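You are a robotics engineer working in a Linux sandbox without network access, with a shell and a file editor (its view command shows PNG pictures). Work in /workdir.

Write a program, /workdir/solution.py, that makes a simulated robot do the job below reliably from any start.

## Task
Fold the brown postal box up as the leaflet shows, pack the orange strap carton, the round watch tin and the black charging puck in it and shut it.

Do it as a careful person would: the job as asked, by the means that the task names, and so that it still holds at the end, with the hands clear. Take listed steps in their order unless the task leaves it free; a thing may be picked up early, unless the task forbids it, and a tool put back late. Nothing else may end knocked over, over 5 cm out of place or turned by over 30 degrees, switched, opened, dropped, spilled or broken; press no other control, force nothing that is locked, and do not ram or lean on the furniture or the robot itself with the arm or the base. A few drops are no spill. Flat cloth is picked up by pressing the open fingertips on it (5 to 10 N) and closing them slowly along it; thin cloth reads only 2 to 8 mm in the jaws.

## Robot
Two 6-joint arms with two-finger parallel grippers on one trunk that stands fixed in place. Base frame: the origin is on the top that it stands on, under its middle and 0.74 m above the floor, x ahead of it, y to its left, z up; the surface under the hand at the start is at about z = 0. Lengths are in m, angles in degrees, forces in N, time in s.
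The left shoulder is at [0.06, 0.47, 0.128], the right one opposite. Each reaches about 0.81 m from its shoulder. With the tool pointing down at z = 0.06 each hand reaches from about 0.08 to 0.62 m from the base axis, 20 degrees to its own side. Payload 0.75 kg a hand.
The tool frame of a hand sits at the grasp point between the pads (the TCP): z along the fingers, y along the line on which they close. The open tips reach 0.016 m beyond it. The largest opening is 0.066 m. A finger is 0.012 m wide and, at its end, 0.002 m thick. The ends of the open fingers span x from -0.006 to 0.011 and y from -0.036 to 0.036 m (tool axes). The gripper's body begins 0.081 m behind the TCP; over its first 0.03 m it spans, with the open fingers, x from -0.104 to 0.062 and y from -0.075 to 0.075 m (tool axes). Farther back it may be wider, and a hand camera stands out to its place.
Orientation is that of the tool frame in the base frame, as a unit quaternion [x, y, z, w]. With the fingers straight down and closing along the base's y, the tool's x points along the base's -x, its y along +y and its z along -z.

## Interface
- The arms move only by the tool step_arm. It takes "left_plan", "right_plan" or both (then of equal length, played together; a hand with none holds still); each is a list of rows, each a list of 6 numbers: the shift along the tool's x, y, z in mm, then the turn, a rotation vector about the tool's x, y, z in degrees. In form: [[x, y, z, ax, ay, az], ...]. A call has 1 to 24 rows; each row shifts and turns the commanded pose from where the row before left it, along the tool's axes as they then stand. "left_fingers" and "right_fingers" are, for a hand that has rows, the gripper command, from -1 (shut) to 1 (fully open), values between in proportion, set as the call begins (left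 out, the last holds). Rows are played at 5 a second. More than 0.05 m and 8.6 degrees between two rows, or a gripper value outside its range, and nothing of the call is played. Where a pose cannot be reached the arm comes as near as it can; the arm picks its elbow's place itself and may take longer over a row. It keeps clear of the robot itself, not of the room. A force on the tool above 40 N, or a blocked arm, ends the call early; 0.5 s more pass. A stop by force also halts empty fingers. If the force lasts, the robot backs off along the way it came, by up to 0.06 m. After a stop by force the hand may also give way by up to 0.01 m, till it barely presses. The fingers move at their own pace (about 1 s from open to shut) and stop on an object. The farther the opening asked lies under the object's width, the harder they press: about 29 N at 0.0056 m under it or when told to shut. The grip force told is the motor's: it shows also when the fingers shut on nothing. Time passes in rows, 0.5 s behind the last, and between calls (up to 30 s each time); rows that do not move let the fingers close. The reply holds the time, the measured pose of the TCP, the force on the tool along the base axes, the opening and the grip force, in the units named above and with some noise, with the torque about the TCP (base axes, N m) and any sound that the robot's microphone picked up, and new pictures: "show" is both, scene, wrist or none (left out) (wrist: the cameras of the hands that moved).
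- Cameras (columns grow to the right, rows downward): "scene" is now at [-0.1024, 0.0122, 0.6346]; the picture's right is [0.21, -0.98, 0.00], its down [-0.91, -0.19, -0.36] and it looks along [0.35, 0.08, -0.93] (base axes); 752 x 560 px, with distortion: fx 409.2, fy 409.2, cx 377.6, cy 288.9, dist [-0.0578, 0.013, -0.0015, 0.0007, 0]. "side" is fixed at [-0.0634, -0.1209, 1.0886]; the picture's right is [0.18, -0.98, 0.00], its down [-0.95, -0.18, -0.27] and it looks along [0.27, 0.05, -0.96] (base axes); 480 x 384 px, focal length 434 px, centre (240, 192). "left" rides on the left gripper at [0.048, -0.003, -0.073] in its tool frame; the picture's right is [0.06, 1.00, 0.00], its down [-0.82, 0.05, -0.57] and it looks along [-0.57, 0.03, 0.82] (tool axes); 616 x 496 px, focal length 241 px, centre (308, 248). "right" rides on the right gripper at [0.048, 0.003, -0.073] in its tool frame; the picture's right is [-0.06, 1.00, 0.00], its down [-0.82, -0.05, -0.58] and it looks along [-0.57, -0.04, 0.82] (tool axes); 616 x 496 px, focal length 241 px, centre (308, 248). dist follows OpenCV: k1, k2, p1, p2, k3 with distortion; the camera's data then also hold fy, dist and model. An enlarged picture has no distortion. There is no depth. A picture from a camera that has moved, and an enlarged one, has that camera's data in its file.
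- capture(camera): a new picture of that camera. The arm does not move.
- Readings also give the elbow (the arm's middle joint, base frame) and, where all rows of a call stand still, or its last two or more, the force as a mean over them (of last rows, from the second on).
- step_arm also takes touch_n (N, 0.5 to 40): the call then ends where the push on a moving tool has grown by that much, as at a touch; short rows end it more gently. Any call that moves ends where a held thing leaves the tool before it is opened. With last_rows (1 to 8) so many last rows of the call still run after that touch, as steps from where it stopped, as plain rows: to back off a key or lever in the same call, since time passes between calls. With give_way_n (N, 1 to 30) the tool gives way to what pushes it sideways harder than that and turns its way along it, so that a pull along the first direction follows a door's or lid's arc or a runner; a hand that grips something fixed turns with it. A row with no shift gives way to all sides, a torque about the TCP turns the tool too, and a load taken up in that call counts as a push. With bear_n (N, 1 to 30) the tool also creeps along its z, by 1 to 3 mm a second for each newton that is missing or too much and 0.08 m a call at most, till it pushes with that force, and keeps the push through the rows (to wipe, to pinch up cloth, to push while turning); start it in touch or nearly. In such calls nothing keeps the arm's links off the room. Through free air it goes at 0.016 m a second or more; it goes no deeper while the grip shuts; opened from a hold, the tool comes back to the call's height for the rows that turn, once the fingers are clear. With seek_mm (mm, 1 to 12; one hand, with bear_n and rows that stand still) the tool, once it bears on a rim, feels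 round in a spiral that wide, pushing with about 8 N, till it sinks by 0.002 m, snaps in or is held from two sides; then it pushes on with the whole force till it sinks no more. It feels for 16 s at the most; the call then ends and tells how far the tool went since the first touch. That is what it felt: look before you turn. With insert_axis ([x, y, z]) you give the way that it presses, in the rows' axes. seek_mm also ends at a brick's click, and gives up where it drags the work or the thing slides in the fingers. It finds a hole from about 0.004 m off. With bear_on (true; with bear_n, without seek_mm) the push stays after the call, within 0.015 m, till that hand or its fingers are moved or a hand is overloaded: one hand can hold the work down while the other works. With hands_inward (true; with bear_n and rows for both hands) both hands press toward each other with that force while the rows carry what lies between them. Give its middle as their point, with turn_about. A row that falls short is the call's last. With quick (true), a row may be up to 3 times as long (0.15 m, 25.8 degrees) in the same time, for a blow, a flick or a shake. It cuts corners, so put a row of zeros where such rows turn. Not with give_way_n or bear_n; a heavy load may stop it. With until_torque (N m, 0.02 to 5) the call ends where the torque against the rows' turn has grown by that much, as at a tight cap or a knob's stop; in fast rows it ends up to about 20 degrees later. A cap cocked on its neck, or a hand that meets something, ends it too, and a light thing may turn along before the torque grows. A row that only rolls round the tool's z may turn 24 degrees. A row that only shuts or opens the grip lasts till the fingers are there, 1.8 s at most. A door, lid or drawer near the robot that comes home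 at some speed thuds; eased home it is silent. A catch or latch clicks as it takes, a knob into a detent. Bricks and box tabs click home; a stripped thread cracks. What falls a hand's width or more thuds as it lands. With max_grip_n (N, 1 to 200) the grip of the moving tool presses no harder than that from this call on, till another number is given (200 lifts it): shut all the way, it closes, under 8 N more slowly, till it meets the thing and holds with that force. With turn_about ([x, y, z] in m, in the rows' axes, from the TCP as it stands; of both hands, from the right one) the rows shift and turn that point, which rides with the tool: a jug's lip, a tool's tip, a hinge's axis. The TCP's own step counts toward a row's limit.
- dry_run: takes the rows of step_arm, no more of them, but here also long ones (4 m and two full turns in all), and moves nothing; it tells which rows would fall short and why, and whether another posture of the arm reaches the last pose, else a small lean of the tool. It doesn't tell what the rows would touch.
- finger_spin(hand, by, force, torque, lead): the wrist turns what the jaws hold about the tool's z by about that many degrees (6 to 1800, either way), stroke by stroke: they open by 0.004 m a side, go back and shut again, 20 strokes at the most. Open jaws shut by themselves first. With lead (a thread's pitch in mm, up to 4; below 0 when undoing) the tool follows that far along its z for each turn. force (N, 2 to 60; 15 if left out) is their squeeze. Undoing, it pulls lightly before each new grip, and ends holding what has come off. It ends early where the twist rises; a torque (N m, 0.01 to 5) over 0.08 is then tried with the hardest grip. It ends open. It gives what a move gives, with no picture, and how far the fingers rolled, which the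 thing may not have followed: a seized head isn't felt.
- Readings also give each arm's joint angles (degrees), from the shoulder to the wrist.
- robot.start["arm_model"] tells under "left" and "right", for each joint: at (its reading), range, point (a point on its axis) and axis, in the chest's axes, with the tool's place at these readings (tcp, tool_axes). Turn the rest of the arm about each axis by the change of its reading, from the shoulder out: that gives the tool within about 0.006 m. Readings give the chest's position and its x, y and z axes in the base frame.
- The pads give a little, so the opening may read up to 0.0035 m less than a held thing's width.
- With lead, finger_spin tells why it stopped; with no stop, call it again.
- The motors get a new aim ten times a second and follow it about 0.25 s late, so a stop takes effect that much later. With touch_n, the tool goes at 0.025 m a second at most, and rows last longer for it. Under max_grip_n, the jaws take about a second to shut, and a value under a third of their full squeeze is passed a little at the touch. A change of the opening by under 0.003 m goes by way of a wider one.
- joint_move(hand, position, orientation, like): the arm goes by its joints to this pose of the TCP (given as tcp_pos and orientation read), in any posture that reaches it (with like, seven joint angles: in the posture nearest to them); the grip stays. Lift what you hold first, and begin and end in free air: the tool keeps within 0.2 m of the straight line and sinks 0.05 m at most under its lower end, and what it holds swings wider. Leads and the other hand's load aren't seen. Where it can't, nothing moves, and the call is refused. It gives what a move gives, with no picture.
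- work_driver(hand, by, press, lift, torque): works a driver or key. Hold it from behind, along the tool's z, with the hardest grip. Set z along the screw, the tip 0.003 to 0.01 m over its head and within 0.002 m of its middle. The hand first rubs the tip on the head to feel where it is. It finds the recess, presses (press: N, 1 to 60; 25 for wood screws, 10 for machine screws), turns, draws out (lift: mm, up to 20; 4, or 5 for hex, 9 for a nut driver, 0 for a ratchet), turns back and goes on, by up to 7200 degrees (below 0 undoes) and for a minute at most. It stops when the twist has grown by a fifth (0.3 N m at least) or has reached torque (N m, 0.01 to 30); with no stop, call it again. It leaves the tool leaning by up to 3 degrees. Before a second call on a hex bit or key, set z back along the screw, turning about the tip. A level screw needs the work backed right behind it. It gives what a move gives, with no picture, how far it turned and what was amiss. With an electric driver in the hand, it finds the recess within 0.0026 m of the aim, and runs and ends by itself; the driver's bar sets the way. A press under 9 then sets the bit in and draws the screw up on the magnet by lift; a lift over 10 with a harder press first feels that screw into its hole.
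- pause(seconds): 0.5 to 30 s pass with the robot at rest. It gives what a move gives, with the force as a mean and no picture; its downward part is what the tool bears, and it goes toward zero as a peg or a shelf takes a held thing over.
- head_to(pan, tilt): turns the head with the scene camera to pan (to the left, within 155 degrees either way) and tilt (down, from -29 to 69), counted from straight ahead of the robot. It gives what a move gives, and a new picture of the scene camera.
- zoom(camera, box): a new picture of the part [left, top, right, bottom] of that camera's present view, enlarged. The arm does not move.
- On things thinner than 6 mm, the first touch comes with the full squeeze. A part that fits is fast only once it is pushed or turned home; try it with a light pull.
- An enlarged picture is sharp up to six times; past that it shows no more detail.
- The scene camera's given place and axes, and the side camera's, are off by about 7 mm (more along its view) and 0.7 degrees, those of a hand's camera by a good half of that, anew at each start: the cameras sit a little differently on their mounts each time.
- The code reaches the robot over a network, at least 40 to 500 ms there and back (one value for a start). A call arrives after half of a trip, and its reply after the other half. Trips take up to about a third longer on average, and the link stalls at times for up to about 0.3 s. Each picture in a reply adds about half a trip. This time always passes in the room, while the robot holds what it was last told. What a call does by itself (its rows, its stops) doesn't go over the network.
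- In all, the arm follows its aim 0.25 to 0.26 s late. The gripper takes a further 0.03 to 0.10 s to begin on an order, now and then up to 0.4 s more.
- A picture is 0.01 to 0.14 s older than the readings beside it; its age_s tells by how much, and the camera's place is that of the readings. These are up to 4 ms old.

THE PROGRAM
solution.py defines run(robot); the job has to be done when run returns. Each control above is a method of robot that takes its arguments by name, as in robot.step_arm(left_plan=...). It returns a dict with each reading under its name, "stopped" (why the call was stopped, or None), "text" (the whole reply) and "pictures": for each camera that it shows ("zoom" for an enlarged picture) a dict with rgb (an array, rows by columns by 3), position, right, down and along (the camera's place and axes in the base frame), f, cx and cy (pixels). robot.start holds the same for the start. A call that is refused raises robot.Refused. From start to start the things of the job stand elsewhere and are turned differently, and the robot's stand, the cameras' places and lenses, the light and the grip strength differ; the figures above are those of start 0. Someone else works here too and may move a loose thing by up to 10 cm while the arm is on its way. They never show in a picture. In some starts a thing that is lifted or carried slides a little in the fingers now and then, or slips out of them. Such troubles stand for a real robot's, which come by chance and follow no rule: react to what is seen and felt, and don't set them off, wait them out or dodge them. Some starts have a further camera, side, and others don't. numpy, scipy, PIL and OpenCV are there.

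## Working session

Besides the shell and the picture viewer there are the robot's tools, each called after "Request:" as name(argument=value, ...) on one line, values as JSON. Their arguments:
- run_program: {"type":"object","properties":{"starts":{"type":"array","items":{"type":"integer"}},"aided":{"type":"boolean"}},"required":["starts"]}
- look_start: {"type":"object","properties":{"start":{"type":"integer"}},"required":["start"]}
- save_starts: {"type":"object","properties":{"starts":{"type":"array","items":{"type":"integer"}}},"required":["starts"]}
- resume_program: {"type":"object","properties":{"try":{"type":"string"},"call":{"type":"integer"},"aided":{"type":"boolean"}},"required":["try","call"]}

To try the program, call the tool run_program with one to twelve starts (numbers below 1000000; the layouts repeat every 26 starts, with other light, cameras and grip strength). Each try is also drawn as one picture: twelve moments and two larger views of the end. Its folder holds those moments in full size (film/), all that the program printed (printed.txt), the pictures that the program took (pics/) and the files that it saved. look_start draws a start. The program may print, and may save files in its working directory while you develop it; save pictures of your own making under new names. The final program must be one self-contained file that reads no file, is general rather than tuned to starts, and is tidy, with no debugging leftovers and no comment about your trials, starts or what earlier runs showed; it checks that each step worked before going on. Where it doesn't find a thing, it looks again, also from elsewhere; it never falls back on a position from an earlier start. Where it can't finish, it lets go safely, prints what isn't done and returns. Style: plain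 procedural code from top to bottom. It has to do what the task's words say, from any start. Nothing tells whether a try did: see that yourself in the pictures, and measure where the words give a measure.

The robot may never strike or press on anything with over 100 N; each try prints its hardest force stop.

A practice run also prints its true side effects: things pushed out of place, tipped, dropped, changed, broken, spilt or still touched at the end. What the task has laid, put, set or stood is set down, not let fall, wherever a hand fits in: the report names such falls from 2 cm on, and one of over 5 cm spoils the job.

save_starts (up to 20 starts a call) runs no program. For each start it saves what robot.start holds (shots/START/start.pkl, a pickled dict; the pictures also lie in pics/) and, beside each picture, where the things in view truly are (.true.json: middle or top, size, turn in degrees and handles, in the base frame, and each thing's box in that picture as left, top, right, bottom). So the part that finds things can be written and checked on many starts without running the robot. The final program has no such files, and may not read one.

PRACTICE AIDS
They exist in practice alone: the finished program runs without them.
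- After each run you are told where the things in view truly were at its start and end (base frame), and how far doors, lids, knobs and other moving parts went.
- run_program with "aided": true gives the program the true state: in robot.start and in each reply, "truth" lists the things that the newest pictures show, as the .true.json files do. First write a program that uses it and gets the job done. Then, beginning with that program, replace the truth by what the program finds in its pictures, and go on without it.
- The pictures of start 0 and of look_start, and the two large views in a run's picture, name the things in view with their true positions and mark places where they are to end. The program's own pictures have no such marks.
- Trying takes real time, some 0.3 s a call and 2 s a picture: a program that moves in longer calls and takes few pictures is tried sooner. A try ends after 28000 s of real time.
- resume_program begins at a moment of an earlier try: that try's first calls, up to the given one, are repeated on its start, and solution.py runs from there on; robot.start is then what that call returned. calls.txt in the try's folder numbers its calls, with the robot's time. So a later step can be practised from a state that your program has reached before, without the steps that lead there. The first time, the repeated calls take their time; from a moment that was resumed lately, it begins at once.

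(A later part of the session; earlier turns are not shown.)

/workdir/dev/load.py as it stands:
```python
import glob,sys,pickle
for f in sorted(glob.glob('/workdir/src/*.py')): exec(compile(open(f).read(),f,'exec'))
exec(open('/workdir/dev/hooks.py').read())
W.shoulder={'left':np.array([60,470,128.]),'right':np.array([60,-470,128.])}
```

```bash
cd /workdir && cat src/10_core.py
```

```text
"""Fold a postal box with two arms, pack three goods in it and shut it.

Lengths are in mm and angles in degrees. The box frame has its origin under the middle of the
floor panel, X across the box, Y from the double front wall to the lid's hinge, and Z up.
"""
from types import SimpleNamespace

import cv2
import numpy as np
from scipy.ndimage import gaussian_filter, map_coordinates
from scipy.optimize import least_squares
from scipy.spatial.transform import Rotation

HANDS = ('left', 'right')
X, Y, Z = np.eye(3)
W = SimpleNamespace()  # the robot, its last reply, and what is known of the arms and the box


class Failed(Exception):
    """A step of the job could not be done."""


# ---------------------------------------------------------------- geometry

def unit(v):
    return np.asarray(v, float) / np.linalg.norm(v)


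def cos_sin(angle):
    return np.cos(np.radians(angle)), np.sin(np.radians(angle))


def Rx(angle):
    c, s = cos_sin(angle)
    return np.array([[1, 0, 0], [0, c, -s], [0, s, c]])


def Ry(angle):
    c, s = cos_sin(angle)
    return np.array([[c, 0, s], [0, 1, 0], [-s, 0, c]])


def Rz(angle):
    c, s = cos_sin(angle)
    return np.array([[c, -s, 0], [s, c, 0], [0, 0, 1]])


def rotvec(R):
    return np.degrees(Rotation.from_matrix(R).as_rotvec())


def turn(vector):
    return cv2.Rodrigues(np.radians(np.asarray(vector, float)))[0]


def pose(p, R=np.eye(3)):
    T = np.eye(4)
    T[:3, :3], T[:3, 3] = R, p
    return T


def inv(T):
    return pose(-T[:3, :3].T @ T[:3, 3], T[:3, :3].T)


def apply(T, p):
    return np.asarray(p, float) @ T[:3, :3].T + T[:3, 3]


def twist(x):
    return pose(x[:3], turn(x[3:6]))


def flat_pose(x, y, yaw):
    return pose([x, y, 0], Rz(yaw))


def yaw_of(T):
    return np.degrees(np.arctan2(T[1, 0], T[0, 0]))


def wrap(angle):
    return (angle + 180) % 360 - 180


# ---------------------------------------------------------------- the arms' model

UPPER_ARM, ELBOW_OFFSET, FOREARM, HAND = 300, 59.55, 300, 199.7
STIFFNESS = np.array([100, 260, 222, 40, 90, 20.])   # N m per radian
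SAG = np.array([0, .16, .17, .5, .4, 0])             # degrees per N m of weight
FRICTION = np.array([.28, .1, .44, .18, .14, .3])    # degrees that a moving joint trails by
LOAD_FRICTION = np.array([0, .095, 0, 0, 0, 0])      # more of that per N m of weight
TIP = np.array([3.5, 0, 16])                         # middle of the fingers' ends, tool frame
CORNER = np.array([8.7, 0, 16])                      # their corner on the camera's side
OPEN = 66


def chain(hand, q):
    """The tool's pose, and a point on each joint's axis and its direction."""
    shoulder = W.shoulder[hand]
    R1 = Rz(q[0])
    R2 = R1 @ Ry(q[1])
    R3 = R2 @ Ry(q[2])
    R4 = R3 @ Rz(q[3])
    R5 = R4 @ Ry(q[4])
    R6 = R5 @ Rz(q[5])
    elbow = shoulder + R2 @ [ELBOW_OFFSET, 0, UPPER_ARM]
    wrist = elbow + R3[:, 2] * FOREARM
    points = np.array([shoulder, shoulder, elbow, wrist, wrist, wrist])
    axes = np.array([R1[:, 2], R1[:, 1], R1[:, 1], R3[:, 2], R4[:, 1], R5[:, 2]])
    return pose(wrist + R6[:, 2] * HAND, R6), points, axes


def forward(hand, q):
    return chain(hand, q)[0]


def inverse(hand, T, near):
    """The joint angles for a pose of the tool, in the posture nearest to the given angles."""
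    w = T[:3, 3] - T[:3, 2] * HAND - W.shoulder[hand]
    upper, bend = np.hypot(UPPER_ARM, ELBOW_OFFSET), np.arctan2(ELBOW_OFFSET, UPPER_ARM)
    elbow = np.arccos(np.clip((w @ w - upper ** 2 - FOREARM ** 2) / (2 * upper * FOREARM), -1, 1))
    lift = np.arctan2(np.hypot(*w[:2]), w[2]) - np.arctan2(FOREARM * np.sin(elbow), upper + FOREARM * np.cos(elbow))
    arm = np.degrees([np.arctan2(w[1], w[0]), lift - bend, elbow + bend])
    M = (Rz(arm[0]) @ Ry(arm[1] + arm[2])).T @ T[:3, :3]
    options = [np.r_[arm, np.degrees([np.arctan2(s * M[1, 2], s * M[0, 2]), s * np.arccos(np.clip(M[2, 2], -1, 1)),
                                      np.arctan2(s * M[2, 1], -s * M[2, 0])])] for s in (1, -1)]
    return min(options, key=lambda q: abs(q - near).sum())


def weight_torques(T, points, axes):
    masses = [(1, points[1] + .7 * (points[2] - points[1]), .79), (2, points[2] + .35 * (points[3] - points[2]), .32),
              (3, points[2] + .84 * (points[3] - points[2]), .41), (4, apply(T, [0, 0, -153]), .12),
              (5, apply(T, [-12, 0, -95]), .6)]
    torques = np.zeros(6)
    for joint, centre, mass in masses:
        torques[:joint + 1] -= np.cross(axes[:joint + 1], centre - points[:joint + 1])[:, 2] * 9.81 * mass / 1000
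    return torques


def read_pose(reply, hand):
    return pose(np.array(reply[hand + '_tcp_pos']) * 1000, Rotation.from_quat(reply[hand + '_orientation']).as_matrix())


def read_joints(reply, hand):
    a, s = reply[hand + '_joint angles'], -1 if hand == 'left' else 1
    return inverse(hand, read_pose(reply, hand), np.array([s * a[0], a[1], a[3], s * a[4], a[5], s * a[6]]))


def true_pose(hand):
    """Where the tool is in the base frame, with the calibrated joint offsets."""
    return forward(hand, read_joints(W.reply, hand) + W.arm[hand].offset)


def opening(hand):
    return W.reply[hand + '_width'] * 1000


# ---------------------------------------------------------------- moving

def aim(azimuth, tilt, roll=0):
    """Fingers down, then tilted toward the azimuth; with no roll the hand's camera hangs underneath."""
    return Rz(azimuth) @ Ry(180 - tilt) @ Rz(roll)


def at(p, R, point=TIP, force=(0, 0, 0), frame=None):
    """A waypoint: the tool's point at p, pushing with the force; all in the box frame or the given one."""
    frame = W.box if frame is None else frame
    point = np.array(point, float)
    return SimpleNamespace(T=frame @ pose(np.array(p, float) - R @ point, R), point=point,
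                           force=frame[:3, :3] @ np.array(force, float))


def shifted(hand, shift):
    """The hand's present waypoint, shifted along the base's axes and without its push."""
    goal = W.arm[hand].goal
    return SimpleNamespace(T=pose(goal.T[:3, 3] + shift, goal.T[:3, :3]), point=goal.point, force=np.zeros(3))


def between(a, b, t):
    R = a.T[:3, :3] @ turn(t * rotvec(a.T[:3, :3].T @ b.T[:3, :3]))
    p = apply(a.T, b.point) * (1 - t) + apply(b.T, b.point) * t
    return SimpleNamespace(T=pose(p - R @ b.point, R), point=b.point, force=a.force * (1 - t) + b.force * t)


def next_row(hand, goal):
    """The row that takes the tool to the goal: the command leads by the joints' sag, friction and spring."""
    arm = W.arm[hand]
    q = inverse(hand, goal.T, arm.q + arm.offset) - arm.offset
    arm.way = np.clip(arm.way + (q - arm.q) / .1, -1, 1)
    arm.q, arm.goal = q, goal
    T, points, axes = chain(hand, q)
    weight = weight_torques(T, points, axes)
    push = np.cross(axes, apply(T, goal.point) - points) @ goal.force / 1000
    free = np.clip(1 + goal.force[2] / 15, 0, 1)
    lead = free * (arm.bias + (FRICTION + LOAD_FRICTION * abs(weight)) * arm.way) - SAG * weight + np.degrees(push / STIFFNESS)
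    command = forward(hand, q + lead)
    change = inv(arm.command) @ command
    arm.command = command
    row = np.r_[change[:3, 3], rotvec(change[:3, :3])]
    parts = int(max(np.linalg.norm(row[:3]) / 48, np.linalg.norm(row[3:]) / 8.4)) + 1
    return row, parts


def split_row(row, parts):
    step = turn(row[3:] / parts)
    return [[float(v) for v in np.r_[np.linalg.matrix_power(step.T, k) @ row[:3], row[3:]] / parts] for k in range(parts)]


def go(paths, speed=20, spin=6, grip=None, wait=0, **options):
    """Take each hand through its waypoints, all together, at most speed mm and spin degrees a row."""
    rows = {hand: [] for hand in paths}
    for i in range(max(map(len, paths.values()))):
        legs = {hand: (W.arm[hand].goal, path[min(i, len(path) - 1)]) for hand, path in paths.items()}
        count = int(np.ceil(max(max(np.linalg.norm(apply(a.T, b.point) - apply(b.T, b.point)) / speed,
                                    np.linalg.norm(rotvec(a.T[:3, :3].T @ b.T[:3, :3])) / spin,
                                    np.linalg.norm(a.force - b.force) / 3, 1) for a, b in legs.values())))
        ease = [count - .3] if i == max(map(len, paths.values())) - 1 and speed > 8 else []
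        for k in [*range(1, count), *ease, count]:
            steps = {hand: next_row(hand, between(a, b, k / count)) for hand, (a, b) in legs.items()}
            parts = max(parts for _, parts in steps.values())
            for hand, (row, _) in steps.items():
                rows[hand] += split_row(row, parts)
    play({hand: plan + [[0.] * 6] * wait for hand, plan in rows.items()}, grip, **options)


def play(rows, grip=None, **options):
    fingers = {hand + '_fingers': float(2 * width / OPEN - 1) for hand, width in (grip or {}).items()}
    for i in range(0, max(map(len, rows.values())), 24):
        W.reply = W.robot.step_arm(**{hand + '_plan': plan[i:i + 24] for hand, plan in rows.items()}, **fingers, **options)
        if W.reply['stopped']:
            raise Failed('the arm was stopped: ' + W.reply['stopped'])


def set_grip(hand, width):
    rows = 1 + int(abs(width - opening(hand)) / 15)
    play({hand: [[0.] * 6] * rows}, {hand: width})


def miss(hand):
    """How far the tool's point is from its waypoint, along the box's axes."""
    goal = W.arm[hand].goal
    return W.box[:3, :3].T @ (apply(true_pose(hand), goal.point) - apply(goal.T, goal.point))


def settle(*hands, within=1.):
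    """In free air: nudge the joints until the tools are at their waypoints."""
    for _ in range(4):
        off = [hand for hand in hands if np.linalg.norm(miss(hand)) > within]
        if not off:
            return
        for hand in off:
            arm = W.arm[hand]
            short = arm.q - read_joints(W.reply, hand)
            way = np.where(abs(short) > .04, np.sign(short), arm.way)
            arm.bias = np.clip(arm.bias + short * np.where(way * arm.way > .99, .8, .3), -.6, .6)
            arm.way = way
        go({hand: [W.arm[hand].goal] for hand in off}, wait=1)


def take_up(hand, command):
    """Begin anew from a known command."""
    arm = W.arm[hand]
    arm.command, arm.q, arm.way = command, read_joints(W.reply, hand), np.zeros(6)
    arm.goal = SimpleNamespace(T=true_pose(hand), point=TIP, force=np.zeros(3))


def resync(hand):
    """In free air: go to the waypoint by the joints, after which the commanded pose is known exactly."""
    arm = W.arm[hand]
    arm.command = forward(hand, arm.q)
    W.reply = W.robot.joint_move(hand=hand, position=(arm.command[:3, 3] / 1000).tolist(),
                                 orientation=Rotation.from_matrix(arm.command[:3, :3]).as_quat().tolist())
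    arm.bias, arm.way = np.zeros(6), np.zeros(6)


def home(hand):
    side = 1 if hand == 'left' else -1
    return at([230, 400 * side, 230], aim(-45 * side, 0), frame=np.eye(4))


def wake(robot):
    """Read the arms' data, and take both hands up and out of the head camera's way."""
    W.robot, W.reply, W.arm, W.shoulder = robot, robot.start, {}, {}
    for hand in HANDS:
        W.shoulder[hand] = (np.array(robot.start['arm_model'][hand]['point'][1]) + robot.start['chest position']) * 1000
        W.arm[hand] = SimpleNamespace(offset=np.zeros(6), bias=np.zeros(6), mount=None)
        take_up(hand, read_pose(robot.start, hand))
    back = {hand: min(0, 230 - W.arm[hand].goal.T[0, 3]) for hand in HANDS}
    go({hand: [shifted(hand, [back[hand], 0, 20]), home(hand)] for hand in HANDS}, speed=30)
    for hand in HANDS:
        resync(hand)
```

```bash
cd /workdir && cat src/30_box.py src/40_fold.py exp.py build.py
```

```text
# ---------------------------------------------------------------- the box's model

def mirrored(half):
    return half + [(-x, y) for x, y in half[::-1]]


def make_panels():
    """Each panel's parent, a point on its hinge, the way it extends from there, and its outline when flat."""
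    panels = {
        'floor': (None, None, None, mirrored([(86.5, -71.5), (86.5, 71.5)])),
        'front': ('floor', (0, -71.5), -Y, mirrored([(87.8, -119.7), (87.8, -71.5)])),
        'top': ('front', (0, -119.7), -Y, mirrored([(84, -126.5), (84, -119.7)])),
        'inner': ('top', (0, -126.5), -Y, mirrored([(80.6, -172.3), (84, -126.5)])),
        'back': ('floor', (0, 71.5), Y, mirrored([(86.4, 71.5), (86.4, 119.5)])),
        'lid': ('back', (0, 119.5), Y, mirrored([(82, 119.5), (82, 252.6)])),
        'flap': ('lid', (0, 252.6), Y, mirrored([(77, 252.6), (65.1, 291.6)]))}
    for s in (-1, 1):
        for name, parent, hinge, way, outline in [
                ('side', 'floor', (86.5, 0), s * X, [(86.5, -68.3), (134.3, -68.3), (134.3, 68.3), (86.5, 68.3)]),
                ('front ear', ('side', s), (86.5, -68.3), -Y, [(89.7, -68.3)] + HALF_OUTLINE[1]),
                ('back ear', ('side', s), (86.5, 68.3), Y, HALF_OUTLINE[3] + [(89.7, 68.3)]),
                ('wing', 'lid', (81.7, 200), s * X, [(81.7, 126)] + HALF_OUTLINE[4][:8])]:
            panels[name, s] = (parent, (s * hinge[0], hinge[1]), way, [(s * x, y) for x, y in outline])
    return panels


PANELS = make_panels()


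def flat_hinge(name):
    """A frame on the hinge of the flat panel: the panel lies along -x and folds up about y."""
    _, (x, y), way, _ = PANELS[name]
    return pose([x, y, THICK / 2], np.stack([-way, np.cross(way, Z), Z], 1))


def folded(name, angles):
    """What takes a panel's points from their flat places to their folded ones, in the box frame."""
    if name == 'floor':
        return np.eye(4)
    hinge = flat_hinge(name)
    return folded(PANELS[name][0], angles) @ hinge @ pose([0, 0, 0], Ry(angles[name])) @ inv(hinge)


def hinge_frame(name):
    """The hinge's frame as it now stands in the base frame, fixed to the panel's parent."""
    return W.box @ folded(PANELS[name][0], W.angle) @ flat_hinge(name)


def width_of(name):
    outline = np.array([[x, y, 0] for x, y in PANELS[name][3]])
    return -apply(inv(flat_hinge(name)), outline)[:, 0].min()

# ---------------------------------------------------------------- folding

def away(hand):
    """The azimuth in the box frame along which this hand reaches in: the front hand toward the lid."""
    return 90 if hand == W.front else -90


def rest(*hands, rise=60):
    """Take the hands straight up, and then out of the head camera's way."""
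    go({hand: [shifted(hand, [0, 0, rise]), home(hand)] for hand in hands}, speed=30, spin=8)
    for hand in hands:
        resync(hand)


def slide_box(x, y, swing, front_spot):
    """Press the fingertips of both hands on the card, and slide it to that place in front of the robot."""
    target = flat_pose(x, y * W.side, 90 + W.side * (90 + swing))
    for _ in range(3):
        spots = {W.front: np.array([0, front_spot, THICK]), W.back: np.array([0, 185, THICK])}
        if max(np.linalg.norm(apply(target, p) - apply(W.box, p)) for p in spots.values()) < 9:
            return

        def finger(hand, frame, height=0, force=(0, 0, 0)):
            return at(spots[hand] + Z * height, aim(away(hand), 18), CORNER, force, frame)
        go({hand: [finger(hand, W.box, 110), finger(hand, W.box, 12)] for hand in HANDS}, speed=30,
           grip={hand: 50 for hand in HANDS})
        go({hand: [finger(hand, W.box), finger(hand, W.box, 0, -18 * Z)] for hand in HANDS}, speed=5)
        spots = {hand: spots[hand] + miss(hand) * [1, 1, 0] for hand in HANDS}
        pull = {hand: 6 * unit(spots[hand] - apply(inv(target) @ W.box, spots[hand])) for hand in HANDS}
        W.box = target
        for _ in range(3):
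            go({hand: [finger(hand, target, 0, pull[hand] - 18 * Z)] for hand in HANDS}, speed=7, spin=2)
            lag = {hand: miss(hand) * [-1, -1, 0] for hand in HANDS}
            if max(map(np.linalg.norm, lag.values())) < 3:
                break
            pull = {hand: np.clip(pull[hand] + .35 * lag[hand], -11, 11) for hand in HANDS}
        go({hand: [finger(hand, target, 0, -18 * Z), finger(hand, target, 6)] for hand in HANDS}, speed=7)
        rest(*HANDS)
        look()


def jaws(hand, name, along=0):
    """Waypoint makers for jaws that close across a hinge, leaning over its parent panel by the given angle."""
    frame = hinge_frame(name)
    reach = frame[:3, :3].T @ (frame[:3, 3] - W.shoulder[hand] + [60, 0, 0])
    sign = np.sign(reach[1])

    def by_inner_tip(x, z, lean, width, force=(0, 0, 0)):
        return at([x, along, z], Ry(lean) @ aim(90 * sign, 0), TIP - Y * sign * width / 2, force, frame)

    def by_middle(radius, lean, aside=0, force=(0, 0, 0)):
        return at(Ry(lean) @ [aside, along, radius], Ry(lean) @ aim(90 * sign, 25), TIP, force, frame)
    return by_inner_tip, by_middle


def pry_up(hand, name, angle, along=0, inside=6.5):
    """One fingertip presses on the card beside the hinge; the other grips the low panel's edge and lifts it."""
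    tip, _ = jaws(hand, name, along)
    now = W.angle[name]
    span, top = width_of(name) * cos_sin(now)[0] + inside, THICK / 2
    wide, lean = min(span + 10, OPEN), angle - now
    press, push = np.array([0, 0, -30]), np.array([6, 0, -30])
    go({hand: [tip(inside, 100, -2, wide), tip(inside, 10, -2, wide)]}, speed=30, grip={hand: wide})
    settle(hand, within=1.5)
    go({hand: [tip(inside, top, -2, wide), tip(inside, top, -2, wide, press)]}, speed=3)
    go({hand: [tip(inside, top, -2, span, press)]}, speed=1.5, grip={hand: span - 24}, wait=2, max_grip_n=7)
    st(hand, name, 'pinched')
    go({hand: [tip(inside, top, -3.4, span, push), tip(inside, top, 0, span, push)]}, spin=1)
    go({hand: [tip(inside, top, 6, span, push)]}, spin=1, max_grip_n=12)
    st(hand, name, 'start')
    go({hand: [tip(inside, top, lean, span - 2, push)]}, spin=2)
    st(hand, name, 'lifted')
    go({hand: [tip(inside - 2, top, lean, span - 4, .6 * press)]}, wait=15)
    go({hand: [tip(inside + 2, top + 4, lean, OPEN)]}, speed=3, grip={hand: OPEN}, max_grip_n=200)
    go({hand: [tip(inside + 2, 35, lean, OPEN)]}, speed=15)
    rest(hand)


def crease(hand, name, angle, along=0):
    """Take a raised panel flat between the jaws, bend it far over, and hold it there while the crease sets."""
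    _, middle = jaws(hand, name, along)
    width, now = width_of(name), W.angle[name]
    lean = max(now - 90, -20)
    c, s = cos_sin(90 + lean - now)
    outer, inner = -width * s - 8, -15 * s / c + 10
    aside, press = (outer + inner) / 2, (0, 0, -6)
    go({hand: [middle(90, lean, aside), middle(45, lean, aside)]}, speed=30, grip={hand: inner - outer})
    settle(hand, within=2)
    go({hand: [middle(15, lean, aside)]}, speed=8)
    st(hand, name, 'astride')
    go({hand: [middle(17, lean, 0, press)]}, speed=4, grip={hand: 0}, wait=3)
    st(hand, name, 'shut')
    go({hand: [middle(19, a, 0, press) for a in np.linspace(lean, angle - 90, 8)]}, speed=7, spin=5, wait=25)
    st(hand, name, 'over')
    go({hand: [middle(19, a, 0, (0, 0, -3)) for a in np.linspace(angle - 90, -5, 6)]}, speed=7, spin=5)
    go({hand: [middle(21, -5)]}, grip={hand: 24}, wait=2)
    rest(hand)


def hold(hand, spot, push=(0, 0, 0)):
    """Press the open fingertips on the card, so that the box stays where it is."""
    def finger(height, force=(0, 0, 0)):
        return at([*spot, THICK + height], aim(away(hand), 30), CORNER, force)
    go({hand: [finger(110), finger(12)]}, speed=30, grip={hand: 44})
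    go({hand: [finger(0), finger(0, -28 * Z), finger(0, push - 28 * Z)]}, speed=5)


def push_ear(hand, name, angle):
    """Sweep an ear round its hinge with the shut fingertips, and keep it there while the crease sets."""
    frame, s = inv(W.box) @ hinge_frame(name), name[1]
    frame = frame @ pose([0, np.sign(frame[2, 1]) * 7, 0])
    R = aim(away(hand) * (1 - s * .2), 28)

    def finger(a, gap=0, height=0, force=0):
        return at(apply(frame, Ry(a) @ [-42, 0, -6 - gap]) + Z * height, R, force=frame[:3, :3] @ Ry(a) @ Z * force)
    now = W.angle[name]
    go({hand: [finger(now, 13, 110), finger(now, 13, 45)]}, speed=30, grip={hand: 0})
    go({hand: [finger(now, 13)] + [finger(a, force=1 + a / 50) for a in np.linspace(now, angle, 10)]}, speed=7)
    settle(hand, within=2)
    go({hand: [W.arm[hand].goal]}, wait=18)
    trace(hand, 'ear')
    go({hand: [finger(a) for a in np.linspace(angle, 75, 4)] + [finger(75, 5, 50)]}, speed=12)
def s2(h,name,tag):
    z=W.robot.capture(camera=h); t={x['name']:x for x in z.get('truth',[])}; k='brown postal box '+{b:a for a,b in NAMES.items()}[name]
    a=t[k]['now'] if k in t else 0
    F=hinge_frame(name); T=inv(F)@true_pose(h); w=opening(h); p=sorted([apply(T,(3.5,s*w/2,16)) for s in (-1,1)],key=lambda p:p[0])
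    o=Ry(-a)@(p[0]-[0,0,p[1][2]-1.5])
    print('  ',tag,'a',a,'phi %.1f'%np.degrees(np.arctan2(-T[0,2],-T[2,2])),'ov %.2f'%(1.5-o[2]),'in',p[1],'dy %.2f'%(p[0][1]-p[1][1]),'w %.1f g %.1f'%(w,W.reply[h+'_finger_force']),'F',F[:3,:3].T@W.reply[h+'_wrist_force'])
def pry(hand,name,along=0,inside=6.5,G=12,P=6):
    tip, _ = jaws(hand, name, along)
    span, top = width_of(name) + inside, THICK / 2
    wide = min(span + 10, OPEN)
    press, push = np.array([0, 0, -30]), np.array([P, 0, -30])
    go({hand: [tip(inside, 100, -2, wide), tip(inside, 10, -2, wide)]}, speed=30, grip={hand: wide})
    settle(hand, within=1.5)
    go({hand: [tip(inside, top, -2, wide), tip(inside, top, -2, wide, press)]}, speed=3)
    go({hand: [tip(inside, top, -2, span, press)]}, speed=1.5, grip={hand: span - 24}, wait=2, max_grip_n=7); s2(hand,name,'pinch')
    go({hand: [tip(inside, top, -3.4, span, push)]}, spin=1); s2(hand,name,'back')
    go({hand: [tip(inside, top, 0, span, push)]}, spin=1); s2(hand,name,'0')
    for f in (3,6,8,10,12,15,18,22,26,31):
        go({hand: [tip(inside, top, f, span, push)]}, spin=2,max_grip_n=G); s2(hand,name,'f%d'%f)
        if opening(hand)<span-14: break
    go({hand: [tip(inside + 2, top + 4, f, OPEN)]}, speed=3, grip={hand: OPEN}, max_grip_n=200)
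    go({hand: [tip(inside + 2, 35, f, OPEN)]}, speed=15)
    rest(hand); look('pry',False)
def main(robot):
    look('start',False)
    slide_box(188,-72,-4,-145)
    mark('B')
    pry(W.back,('side',1),-30)
    pry(W.back,('wing',1),0)
"""build.py exp.py [state.pkl]  -> solution.py (dev);  build.py final -> clean"""
import sys,glob,base64,zlib,pickle
src=''.join(open(f).read() for f in sorted(glob.glob('src/*.py')))
if sys.argv[1]=='final': out=src.rstrip()+'\n'
else:
    st=''
    if len(sys.argv)>2:
        raw=open(sys.argv[2],'rb').read(); st=base64.b64encode(zlib.compress(raw)).decode(); print('resume call',pickle.loads(raw)[0])
    out=src+open('dev/hooks.py').read()+f'\nSTATE={st!r}\n'+open(sys.argv[1]).read()+'\ndef run(robot): dev_run(robot,main)\n'
compile(out,'s','exec'); open('solution.py','w').write(out)
```

```bash
cd /workdir && cat dev/hooks.py dev/dry.py; cat src/20_calib.py
```

```text
# ======== dev hooks
import pickle, time, base64, zlib, traceback
np.set_printoptions(precision=1, suppress=True, linewidth=190)
DEV=SimpleNamespace(fake=False,trace=True,n=0,pics=[],log=[],shots=[])
class Proxy:
    def __init__(s,r): s._r=r
    def __getattr__(s,k):
        v=getattr(s._r,k)
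        if k in ('start','Refused'): return v
        def f(**kw):
            DEV.n+=1; r=v(**kw)
            if k in ('step_arm','pause') and hasattr(W,'arm'): DEV.log.append(dict(n=DEV.n,r={a:b for a,b in r.items() if a not in ('pictures','truth')},arm={h:dict(cmd=a.command.copy(),q=a.q.copy(),way=a.way.copy(),bias=a.bias.copy(),offset=a.offset,goal=a.goal) for h,a in W.arm.items()}))
            if 'text' in r and any(w in r['text'] for w in ('click','thud','crack','sound')): print('   SOUND',[l for l in r['text'].split('\n') if any(w in l for w in ('click','thud','crack','sound'))])
            return r
        return f
SHORT={'left side':'L','right side':'R','left front ear':'Lf','right front ear':'Rf','left back ear':'Lb','right back ear':'Rb','front wall':'F','wall top':'T','inner wall':'I','back wall':'B','lid':'lid','lid flap':'flap','left lid wing':'Lw','right lid wing':'Rw'}
def truth(r,setB=False):
    if 'truth' not in r: return ''
    t={x['name']:x for x in r['truth']}; b=t.get('brown postal box'); s=''
    if b:
        B=flat_pose(b['centre'][0]*1000,b['centre'][1]*1000,b['yaw'])
        if not hasattr(W,'gauge'): W.gauge=W.box@inv(B)
        B=W.gauge@B; D=inv(W.box)@B
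        if setB: W.box=B
        s='dbox %.0f,%.0f,%.0f%s '%(D[0,3],D[1,3],yaw_of(D),' TILT %s z%s'%(b['tilt'],b['centre'][2]) if b['tilt'] else '')
    return s+' '.join('%s=%.0f'%(v,t['brown postal box '+k]['now']) for k,v in SHORT.items() if 'brown postal box '+k in t and abs(t['brown postal box '+k]['now'])>.9)
def keep(im,tag):
    im=im[:,:,::-1].copy(); cv2.putText(im,tag,(10,30),0,1,(0,0,255),2); DEV.pics.append(im)
def peek(tag='',c=(0,0,20),w=110,setB=False,show=True):
    if DEV.fake: return
    u,v=pixels(W.scene,apply(inv(W.head)@W.box,c)); w=w*W.scene['f']/400
    z=W.robot.zoom(camera='scene',box=[int(u-w),int(v-w*.75),int(u+w),int(v+w*.75)])
    print('   #',tag,truth(z,setB))
    DEV.shots.append(dict(tag=tag,p=z['pictures']['zoom'],cam=W.head,truth=z.get('truth'),box=W.box,reply={k:v for k,v in W.reply.items() if k!='pictures'},tools={h:true_pose(h) for h in HANDS}))
    if show: keep(z['pictures']['zoom']['rgb'],tag)
    return z
def tr(tag='',setB=False): peek(tag,setB=setB,show=False)
def hpeek(h,tag='',box=None):
    if DEV.fake: return
    z=W.robot.zoom(camera=h,box=box) if box else W.robot.capture(camera=h)
    p=z['pictures']['zoom' if box else h]; print('   #',tag,truth(z)); keep(p['rgb'],tag)
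    DEV.shots.append(dict(tag=tag,p=p,cam=true_pose(h)@W.arm[h].mount,truth=z.get('truth'),box=W.box,tools={h:true_pose(h) for h in HANDS},reply={k:v for k,v in W.reply.items() if k!='pictures'}))
def tell(h,tag=''):
    g=W.arm[h].goal; T=true_pose(h)
    print(tag,h[0],W.reply['time'],'want',apply(inv(W.box)@g.T,g.point),'miss',miss(h),W.box[:3,:3].T@rotvec(T[:3,:3]@g.T[:3,:3].T),'F',W.box[:3,:3].T@W.reply[h+'_wrist_force'],'w %.1f g %.1f'%(opening(h),W.reply[h+'_finger_force']))
NAMES={'left side':('side',-1),'right side':('side',1),'left front ear':('front ear',-1),'right front ear':('front ear',1),'left back ear':('back ear',-1),'right back ear':('back ear',1),'front wall':'front','wall top':'top','inner wall':'inner','back wall':'back','lid':'lid','lid flap':'flap','left lid wing':('wing',-1),'right lid wing':('wing',1)}
def angs(a): return ' '.join('%s=%.0f'%(SHORT[k],a[v]) for k,v in NAMES.items() if abs(a.get(v,0))>1.5)
def get_truth(show=None):
    """merged truth from a few zooms"""
    t={}; first=None
    for c,w in (((0,50,20),250),((0,-100,20),60),((0,210,40),70),((0,60,20),70)):
        u,v=pixels(W.scene,apply(inv(W.head)@W.box,c)); w=w*W.scene['f']/400
        z=W.robot.zoom(camera='scene',box=[int(max(0,u-w)),int(max(0,v-w*.75)),int(min(752,u+w)),int(min(560,v+w*.75))])
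        first=first or z
        t.update({x['name']:x for x in z.get('truth',[])})
        if all('brown postal box '+k in t for k in NAMES) and 'brown postal box' in t: break
    a={v:t['brown postal box '+k]['now'] for k,v in NAMES.items() if 'brown postal box '+k in t}
    b=t.get('brown postal box'); B=None
    if b:
        B=flat_pose(b['centre'][0]*1000,b['centre'][1]*1000,b['yaw'])
        if not hasattr(W,'gauge'): W.gauge=W.box@inv(B)
        B=W.gauge@B
    return B,a,t,first
def tlook(tag='',show=True):
    if DEV.fake: return
    B,a,t,z=get_truth(); D=inv(W.box)@B
    DEV.shots.append(dict(tag=tag,p=z['pictures']['zoom'],cam=W.head,tbox=B,tang=dict(a),box=W.box,ang=dict(W.angle),tools={h:true_pose(h) for h in HANDS},truth=t))
    W.box=B; W.angle.update(a); b=t['brown postal box']
    print('LOOK',tag,W.reply['time'],'box %.0f,%.0f,%.0f moved %.0f,%.0f,%.0f'%(*B[:2,3],yaw_of(B)%360,*D[:2,3],yaw_of(D)),angs(a),'TILT %s'%b['tilt'] if b['tilt'] else '')
    if show: keep(z['pictures']['zoom']['rgb'],tag)
look=tlook
def trace(h,tag,show=False):
    if DEV.fake or not DEV.trace: return
    z=W.robot.capture(camera=h)
    print('  ',tag,h[0],'miss',miss(h),'F',W.box[:3,:3].T@W.reply[h+'_wrist_force'],'w %.1f'%opening(h),truth(z))
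    if show: keep(z['pictures'][h]['rgb'],tag)
def sheet(name='sheet.jpg',cols=3,w=520):
    a=[cv2.resize(x,(w,w*3//4),interpolation=cv2.INTER_AREA) for x in DEV.pics]
    while len(a)%cols: a.append(a[0]*0)
    if a: cv2.imwrite(name,np.vstack([np.hstack(a[i:i+cols]) for i in range(0,len(a),cols)]))
def mark(name):
    if DEV.fake: return
    W.reply=W.robot.pause(seconds=.5)
    d={k:v for k,v in vars(W).items() if k not in ('robot','reply')}
    if 'scene' in d: d['scene']=dict(d['scene'],rgb=np.zeros_like(d['scene']['rgb']))
    pickle.dump((DEV.n,d),open(f'state_{name}.pkl','wb')); print('== mark',name,'call',DEV.n,'t',W.reply['time'])
def dev_run(robot,main):
    try:
        robot=Proxy(robot)
        if STATE:
            DEV.n,d=pickle.loads(zlib.decompress(base64.b64decode(STATE))); vars(W).update(d); W.robot=robot; W.reply=robot.start
        main(robot)
    except Exception: print(traceback.format_exc()[-900:])
    finally:
        sheet(); pickle.dump(DEV.shots,open('shots.pkl','wb')); pickle.dump(DEV.log,open('log.pkl','wb'))
        print('.\n'*0)

def dry(**k):
    if DEV.fake:
        for n,v in k.items(): W.angle[NAMES[{b:a for a,b in SHORT.items()}[n]]]=v
def st(h,name,tag):
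    if DEV.fake or not DEV.trace: return 0
    z=W.robot.capture(camera=h); t={x['name']:x for x in z.get('truth',[])}; k='brown postal box '+{b:a for a,b in NAMES.items()}[name]
    a=t[k]['now'] if k in t else None
    F=hinge_frame(name); T=inv(F)@true_pose(h); w=opening(h); p=sorted([apply(T,(3.5,s*w/2,16)) for s in (-1,1)],key=lambda p:p[0])
    print('  ',tag,'a',a,'phi %.1f'%np.degrees(np.arctan2(-T[0,2],-T[2,2])),'Fz',W.reply[h+'_wrist_force'][2],'in',p[1],'out',p[0][::2],'w %.1f g %.1f'%(w,W.reply[h+'_finger_force']),truth(z)[:14])
    return a
"""python3 dev/dry.py state.pkl : run exp.py's main with a fake robot; report limits and clearances per source line"""
exec(open('/workdir/dev/load.py').read())
import inspect
from scipy.spatial import cKDTree
DEV.fake=True
n,d=pickle.load(open(sys.argv[1],'rb')); vars(W).update(d)
for h in HANDS: W.arm[h].bias[:]=0
def boxpts(x,y,z,g=8):
    ax=[np.linspace(a,b,max(2,int((b-a)/g)+1)) for a,b in (x,y,z)]; P=np.stack(np.meshgrid(*ax,indexing='ij'),-1); m=np.ones(P.shape[:3],bool); m[1:-1,1:-1,1:-1]=False; return P[m]
FIX=np.vstack([boxpts((-35,35),(-55,55),(-111,-78)),boxpts((-35,35),(-42,42),(-200,-111)),boxpts((35,62),(-18,18),(-95,-65)),boxpts((-104,-61),(-21,21),(-125,-85)),boxpts((-61,-35),(-15,15),(-125,-100))])
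def fingers(w):
    return np.vstack([boxpts((-1.6-.17*d,8.7+.17*d),sorted((s*w/2,s*(w/2+2+.4*d))),(16-d,16-d+.01),5) for d in np.arange(0,95,5) for s in (-1,1)])
WID={h:66 for h in HANDS}; LOG={}
def cloud(h):
    a=W.arm[h]; T,p,_=chain(h,a.q+a.offset); f=apply(T,fingers(WID[h])); b=apply(T,FIX)
    return f,b,p
def panel_pts():
    out=[]
    for k,(_,_,_,o) in PANELS.items():
        o=np.array(o); g=np.stack(np.meshgrid(np.arange(o[:,0].min(),o[:,0].max()+1,6),np.arange(o[:,1].min(),o[:,1].max()+1,6)),-1).reshape(-1,2)
        g=np.array([p for p in g if cv2.pointPolygonTest(o.astype(np.float32),tuple(map(float,p)),True)>-1]); 
        out.append((k,np.c_[g,np.full(len(g),1.5)]))
    return out
PP=panel_pts()
_nr=next_row; CNT=[0]
def next_row(h,goal):
    q0=W.arm[h].q.copy(); r=_nr(h,goal); a=W.arm[h]; CNT[0]+=1
    fr=[f for f in inspect.stack(0)[1:12] if f.function not in ('go','<dictcomp>','<listcomp>','settle','<module>')]
    key=(h,' < '.join('%s:%d'%(f.function,f.lineno) for f in fr[:3]))
    f,b,p=cloud(h); o=[x for x in HANDS if x!=h][0]; f2,b2,p2=cloud(o); al=np.vstack([f,b])
    lo=np.array([-175,-104,2,-175,-105,-175]);hi=np.array([175,70,178,175,126,175])
    card=np.vstack([apply(W.box@folded(k,W.angle),g) for k,g in PP])
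    v=dict(lim=np.minimum(a.q-lo,hi-a.q).min(),sing=abs(a.q[4]),jump=-abs(a.q-q0).max()/r[1],ik=-np.linalg.norm(forward(h,a.q+a.offset)[:3,3]-goal.T[:3,3]),table=b[:,2].min(),
      hands=cKDTree(np.vstack([f2,b2])).query(al[::2])[0].min(),leaf=((312+al[:,2]*.577-al[:,0])*.866)[abs(al[:,1])<330].min(initial=999),
      post=(np.hypot(al[:,0]+al[:,2]*.16,al[:,1])-35).min(),trunk=np.linalg.norm(al+goal.force*[2.5,2.5,1]-[0,0,57],axis=1).min()-65,tray=(al[:,2]-24)[al[:,1]>150].min(initial=999),card=cKDTree(card).query(b)[0].min(),base=min((np.hypot(*(al[al[:,2]<150][:,:2]-W.shoulder[x][:2]).T)-75).min(initial=999) for x in HANDS))
    L=LOG.setdefault(key,dict(v))
    for k in v: L[k]=min(L[k],v[k])
    L['q']=a.q.copy()
    return r
class Fake:
    class Refused(Exception): pass
    t=0
    def rep(s):
        r={'stopped':None,'time':round(s.t,1),'text':''}
        for h in HANDS:
            q=W.arm[h].q; T=forward(h,q); sg=-1 if h=='left' else 1
            r.update({h+'_tcp_pos':T[:3,3]/1000,h+'_orientation':Rotation.from_matrix(T[:3,:3]).as_quat(),h+'_joint angles':[sg*q[0],q[1],0,q[2],sg*q[3],q[4],sg*q[5]],h+'_width':WID[h]/1000,h+'_wrist_force':np.zeros(3),h+'_finger_force':0})
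        return r
    def step_arm(s,**k): s.t+=.8+.2*len(k.get('left_plan') or k['right_plan']); return s.rep()
    def joint_move(s,**k): s.t+=.8; return s.rep()
    def pause(s,seconds): s.t+=seconds; return s.rep()
_go=go
def go(paths,*a,grip=None,**k):
    for h,w in (grip or {}).items():
        if w>WID[h] or not k.get('max_grip_n',200)<100: WID[h]=w
        else: WID[h]=w+22
    return _go(paths,*a,grip=grip,**k)
W.robot=Fake(); W.reply=W.robot.rep()
exec(compile(open(sys.argv[2] if len(sys.argv)>2 else '/workdir/exp.py').read(),'exp','exec'))
try: main(W.robot)
except Exception: print(traceback.format_exc()[-700:])
TH=dict(lim=6,sing=12,jump=-14,ik=-.5,table=12,hands=18,leaf=10,post=6,card=8,base=25,trunk=8,tray=10)
for (h,k),L in LOG.items():
    bad={a:round(float(L[a])) for a in TH if L[a]<TH[a]}
    if bad: print(h[0],k,bad,L['q'].round().astype(int).tolist())
print('time',W.robot.t)

# ---------------------------------------------------------------- cameras

def camera_pose(picture):
    u, _, v = np.linalg.svd(np.stack([picture['right'], picture['down'], picture['along']], 1))
    return pose(np.array(picture['position']) * 1000, u @ v)


def pixels(picture, points):
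    """Pixels of points that are given in the camera's frame."""
    depth = np.maximum(points[..., 2], 1)
    x, y = points[..., 0] / depth, points[..., 1] / depth
    if picture.get('dist') is not None:
        k1, k2, p1, p2, k3 = picture['dist']
        r = np.minimum(x * x + y * y, 3)
        gain = 1 + r * (k1 + r * (k2 + r * k3))
        x, y = x * gain + 2 * p1 * x * y + p2 * (r + 2 * x * x), y * gain + p1 * (r + 2 * y * y) + 2 * p2 * x * y
    return np.stack([picture['cx'] + picture['f'] * x, picture['cy'] + picture['f'] * y], -1)


def sample(image, uv):
    return map_coordinates(image, [uv[..., 1], uv[..., 0]], order=1, mode='nearest')


def in_view(picture, points, margin=5):
    uv, (height, width) = pixels(picture, points), picture['rgb'].shape[:2]
    return (points[..., 2] > 25) & (uv.min(-1) > margin) & (uv[..., 0] < width - margin) & (uv[..., 1] < height - margin)


def edge_normals(picture, T, points, along, outward):
    """Pixels of points on edges, and there the edges' outward normals in the picture."""
    uv = pixels(picture, apply(T, points))
    tangent = pixels(picture, apply(T, points + along * .5)) - uv
    normal = tangent[:, ::-1] * [1, -1] / (np.linalg.norm(tangent, axis=1)[:, None] + 1e-9)
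    return uv, normal * np.sign((normal * (pixels(picture, apply(T, points + outward * .5)) - uv)).sum(1))[:, None]


def strongest(steps, slope, allowed, least):
    """For each row of slopes the place of its best peak, and whether there is one."""
    score = slope * allowed * np.exp(-.5 * (steps / steps[-1] / 1.2) ** 2)
    i, k = np.arange(len(score)), np.clip(score.argmax(1), 1, len(steps) - 2)
    before, peak, after = slope[i, k - 1], slope[i, k], slope[i, k + 1]
    place = steps[k] + .25 * (before - after) / np.minimum(before - 2 * peak + after, -1e-6)
    return place, (score[i, k] > least) & (peak >= before) & (peak >= after)


def top_view(picture, camera, xs, ys, height):
    """The picture laid onto the level plane at that height; rows run along x, columns along y."""
    grid = np.stack([*np.meshgrid(xs, ys, indexing='ij'), np.full((len(xs), len(ys)), height)], -1)
    uv = pixels(picture, apply(inv(camera), grid)).astype(np.float32)
    return cv2.remap(picture['rgb'], uv[..., 0], uv[..., 1], cv2.INTER_LINEAR).astype(np.float32)


# ---------------------------------------------------------------- the flat blank, and calibration on it

HALF_OUTLINE = [
    [(0, -172.3), (30.2, -172.3), (31.7, -175.3), (64, -175.3), (65.5, -172.3), (80.6, -172.3), (84, -126.5), (84, -119.7)],
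    [(89.7, -127.9), (122.6, -127.9), (132.6, -108.2), (132.6, -68.3)], [(134.3, -68.3), (134.3, 68.3)],
    [(132.5, 68.3), (132.5, 104.4), (122.5, 124), (89.7, 124)],
    [(88, 128.3), (93, 131.5), (100, 138), (108, 147.5), (115, 158), (121.6, 170.2), (121.6, 230.1), (82, 244.6),
     (82, 252.6), (77, 252.6), (65.1, 291.6), (0, 291.6)]]
SLOT = [(29.3, -67.1), (29.3, -62.4), (66, -62.4), (66, -67.1), (29.3, -67.1)]
FINGER_EDGES = [(8.7, 16), (-1.6, 16), (-6.7, -14)]  # x, z round the end of a finger's inner face
THICK = 3


def points_along(line, gap):
    """Points on a polyline, away from its corners, and its direction at each."""
    points, along = [], []
    for a, b in zip(np.array(line, float), np.array(line[1:], float)):
        length = np.linalg.norm(b - a)
        count = int(max(1, (length - 3) // gap)) if length >= 7 else 0
        points += [a + (b - a) / length * (1.5 + (k + .5) / count * (length - 3)) for k in range(count)]
        along += [(b - a) / length] * count
    return np.array(points), np.array(along)


def fit_blank(picture, T, reaches):
    """The flat blank's pose in the camera's frame, from the guess T; and the edge points that agree with it."""
    points, along = map(np.vstack, zip(*[points_along(line, 4) for line in HALF_OUTLINE + [SLOT]]))
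    points = np.c_[np.vstack([points, points * [-1, 1]]), np.full(2 * len(points), THICK)]
    along = np.c_[np.vstack([along, along * [1, -1]]), np.zeros(len(points))]
    rgb = picture['rgb'].astype(float)
    warmth, light = gaussian_filter(rgb[..., 0] - rgb[..., 2], .6), rgb.mean(2)
    for reach in reaches:
        uv, normal = edge_normals(picture, T, points, along, np.cross(along, Z))
        seen = in_view(picture, apply(T, points))
        if seen.sum() < 30:
            return T, 0, 0
        steps = np.arange(-reach - 5, reach + 5.1, .5)
        lines = uv[:, None] + normal[:, None] * steps[:, None]
        warm, bright = sample(warmth, lines), sample(light, lines)
        card = max(np.percentile(warm[seen], 80), 1)
        on_card = warm[:, 4:-16] > .6 * card
        no_finger = bright[:, 20:] > .4 * np.percentile(bright[seen], 70)
        place, found = strongest(steps[10:-10], warm[:, 8:-12] - warm[:, 12:-8], on_card & no_finger, .2 * card)
        found &= seen
        hits = (uv + normal * place[:, None])[found]

        def misfit(x):
            across = ((pixels(picture, apply(twist(x) @ T, points[found])) - hits) * normal[found]).sum(1)
            return np.r_[across, x[:3] * .004 * reach, x[3:] * .01 * reach]
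        fit = least_squares(misfit, np.zeros(6), loss='cauchy', f_scale=max(.4, reach / 6))
        T = twist(fit.x) @ T
    return T, int((abs(fit.fun[:-6]) < .7).sum()), int(found.sum())


def find_blank(picture):
    """The flat blank's pose in the base frame as the head camera shows it, or None."""
    cell, camera = 4, camera_pose(picture)
    xs, ys = np.arange(-250, 700, cell), np.arange(-560, 560, cell)
    view = top_view(picture, camera, xs, ys, THICK)
    warmth = np.clip((view[..., 0] - view[..., 2]) / (view.sum(2) + 40), 0, .2)
    half = np.vstack(HALF_OUTLINE)
    outline = np.c_[np.vstack([half, half[::-1] * [-1, 1]]), np.zeros(2 * len(half))]
    best = (-np.inf, None)
    for yaw in range(0, 360, 3):
        shape = np.zeros((161, 161), np.uint8)
        cv2.fillPoly(shape, [np.round((outline @ Rz(yaw).T)[:, 1::-1] / cell + 80).astype(np.int32)], 1)
        rim = cv2.dilate(shape, np.ones((9, 9))) - shape
        score = cv2.matchTemplate(warmth, (shape / shape.sum() - rim / rim.sum()).astype(np.float32), cv2.TM_CCORR)
        i, j = np.unravel_index(score.argmax(), score.shape)
        best = max(best, (score[i, j], flat_pose(xs[i + 80], ys[j + 80], yaw)), key=lambda b: b[0])
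    seen, agree, _ = fit_blank(picture, inv(camera) @ best[1], (10, 6, 3, 3))
    return on_table(camera, seen) if agree >= 150 else None


def on_table(camera, seen):
    """A pose seen by the camera, moved along the line of sight onto the table."""
    middle = camera @ seen
    ray = apply(middle, [0, 0, THICK]) - camera[:3, 3]
    x, y, _ = camera[:3, 3] + ray * (THICK - camera[2, 3]) / ray[2]
    return flat_pose(x, y, yaw_of(middle))


def fit_mount(pictures, mount):
    """Where a hand's camera sits on its tool, from the open fingers' edges in its pictures."""
    line, along = points_along(FINGER_EDGES, 1.5)
    points = np.array([[x, s * OPEN / 2, z] for s in (-1, 1) for x, z in line])
    along = np.array([[x, 0, z] for s in (-1, 1) for x, z in along])
    inward = np.array([[0, -s, 0] for s in (-1, 1) for _ in line])
    picture, light = pictures[0], gaussian_filter(np.mean([p['rgb'].mean(2) for p in pictures], 0), .6)
    shift = np.zeros(6)
    for reach in (30, 15, 8, 4, 3):
        uv, normal = edge_normals(picture, inv(mount @ twist(shift)), points, along, inward)
        steps = np.arange(-reach - 5, reach + 5.1, .5)
        bright = sample(light, uv[:, None] + normal[:, None] * steps[:, None])
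        dark = bright[:, 4:-16] < .5 * np.percentile(bright, 90)
        place, found = strongest(steps[10:-10], bright[:, 12:-8] - bright[:, 8:-12], dark, 12)
        hits = (uv + normal * place[:, None])[found]

        def misfit(x):
            across = ((pixels(picture, apply(inv(mount @ twist(x)), points[found])) - hits) * normal[found]).sum(1)
            return np.r_[across, x[:3] * .02, x[3:] * 1.5]
        shift = least_squares(misfit, shift, loss='soft_l1', f_scale=.4).x
    return mount @ twist(shift)


def fit_arms(views, box):
    """The joints' offsets, the cameras' turn about the fingertips and the blank's pose that explain the views."""
    def mount(hand, x):
        return pose(TIP) @ twist(np.r_[x[6:9], x[9:12]]) @ pose(-TIP) @ W.arm[hand].mount

    def misfit(x):
        errors, own = [], {hand: x[3 + 12 * i:15 + 12 * i] for i, hand in enumerate(HANDS)}
        for hand, q, seen in views:
            by_joints = forward(hand, q + own[hand][:6])
            by_camera = box @ flat_pose(*x[:3]) @ inv(seen) @ inv(mount(hand, own[hand]))
            errors.append(np.r_[apply(by_joints, TIP) - apply(by_camera, TIP),
                                4 * rotvec(by_joints[:3, :3] @ by_camera[:3, :3].T)])
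        prior = [1, 1, 1, .3, .3, .3, 3, 3, 3, 2, 2, 2]
        return np.r_[np.ravel(errors), x[:3] * [.1, .1, 1], x[3:] * np.tile(prior, 2)]
    fit = least_squares(misfit, np.zeros(27), loss='soft_l1', f_scale=1)
    for i, hand in enumerate(HANDS):
        own = fit.x[3 + 12 * i:15 + 12 * i]
        W.arm[hand].offset, W.arm[hand].mount = own[:6], mount(hand, own)
        W.arm[hand].goal.T = forward(hand, W.arm[hand].q + own[:6])
    return box @ flat_pose(*fit.x[:3]), np.sqrt(np.mean(fit.fun[:-27] ** 2))


def look_for_blank():
    """Find the flat blank with the head camera, turning the head if need be; leaves the head looking ahead."""
    for pan in (0, 0, 25, -25):
        W.reply = W.robot.head_to(pan=pan, tilt=68)
        box = find_blank(W.reply['pictures']['scene'])
        if box is not None:
            if pan:
                W.reply = W.robot.head_to(pan=0, tilt=68)
            return box
    raise Failed('the flat box was not found')


def calibrate():
    """Both hands look at the flat blank from several poses; that fixes the arms' and the cameras' errors."""
    looks = [(190, 120, 150, 60, 10, 0), (150, 110, 100, 100, 25, 45), (200, 100, 80, 75, 40, 0),
             (210, 120, 100, 60, 25, -45), (170, 130, 120, 110, 5, -30), (180, 90, 70, 85, 20, 10)]
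    for _ in range(3):
        W.box = look_for_blank()
        middle = apply(W.box, [0, 40, 0])[1]
        views, pictures = [], {hand: [] for hand in HANDS}
        for x, y, z, azimuth, tilt, roll in looks:
            go({hand: [at([x, middle + s * y, z], aim(-s * azimuth, tilt, s * roll), frame=np.eye(4))]
                for hand, s in zip(HANDS, (1, -1))}, speed=30, spin=7, grip={hand: OPEN for hand in HANDS}, wait=1)
            for hand in HANDS:
                picture = W.robot.capture(camera=hand)['pictures'][hand]
                pictures[hand].append(picture)
                W.arm[hand].mount = inv(read_pose(W.reply, hand)) @ camera_pose(picture)
                guess = inv(true_pose(hand) @ W.arm[hand].mount) @ W.box
                seen, agree, found = fit_blank(picture, guess, (40, 30, 20, 12, 6, 3, 3))
                if agree > max(70, .8 * found):
                    views.append((hand, read_joints(W.reply, hand), seen))
        go({hand: [shifted(hand, [0, 0, 50]), home(hand)] for hand in HANDS}, speed=35, spin=7)
        for hand in HANDS:
            W.arm[hand].mount = fit_mount(pictures[hand], W.arm[hand].mount)
        picture = W.robot.capture(camera='scene')['pictures']['scene']
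        seen, agree, _ = fit_blank(picture, inv(camera_pose(picture)) @ W.box, (6, 3, 3))
        moved = np.linalg.norm(on_table(camera_pose(picture), seen) - W.box)
        if min(sum(view[0] == hand for view in views) for hand in HANDS) < 4 or agree < 150 or moved > 5:
            continue
        W.box, error = fit_arms(views, W.box)
        if error < 1.2:
            W.scene, W.head = picture, W.box @ inv(seen)
            return
    raise Failed('the arms could not be calibrated on the flat box')
```

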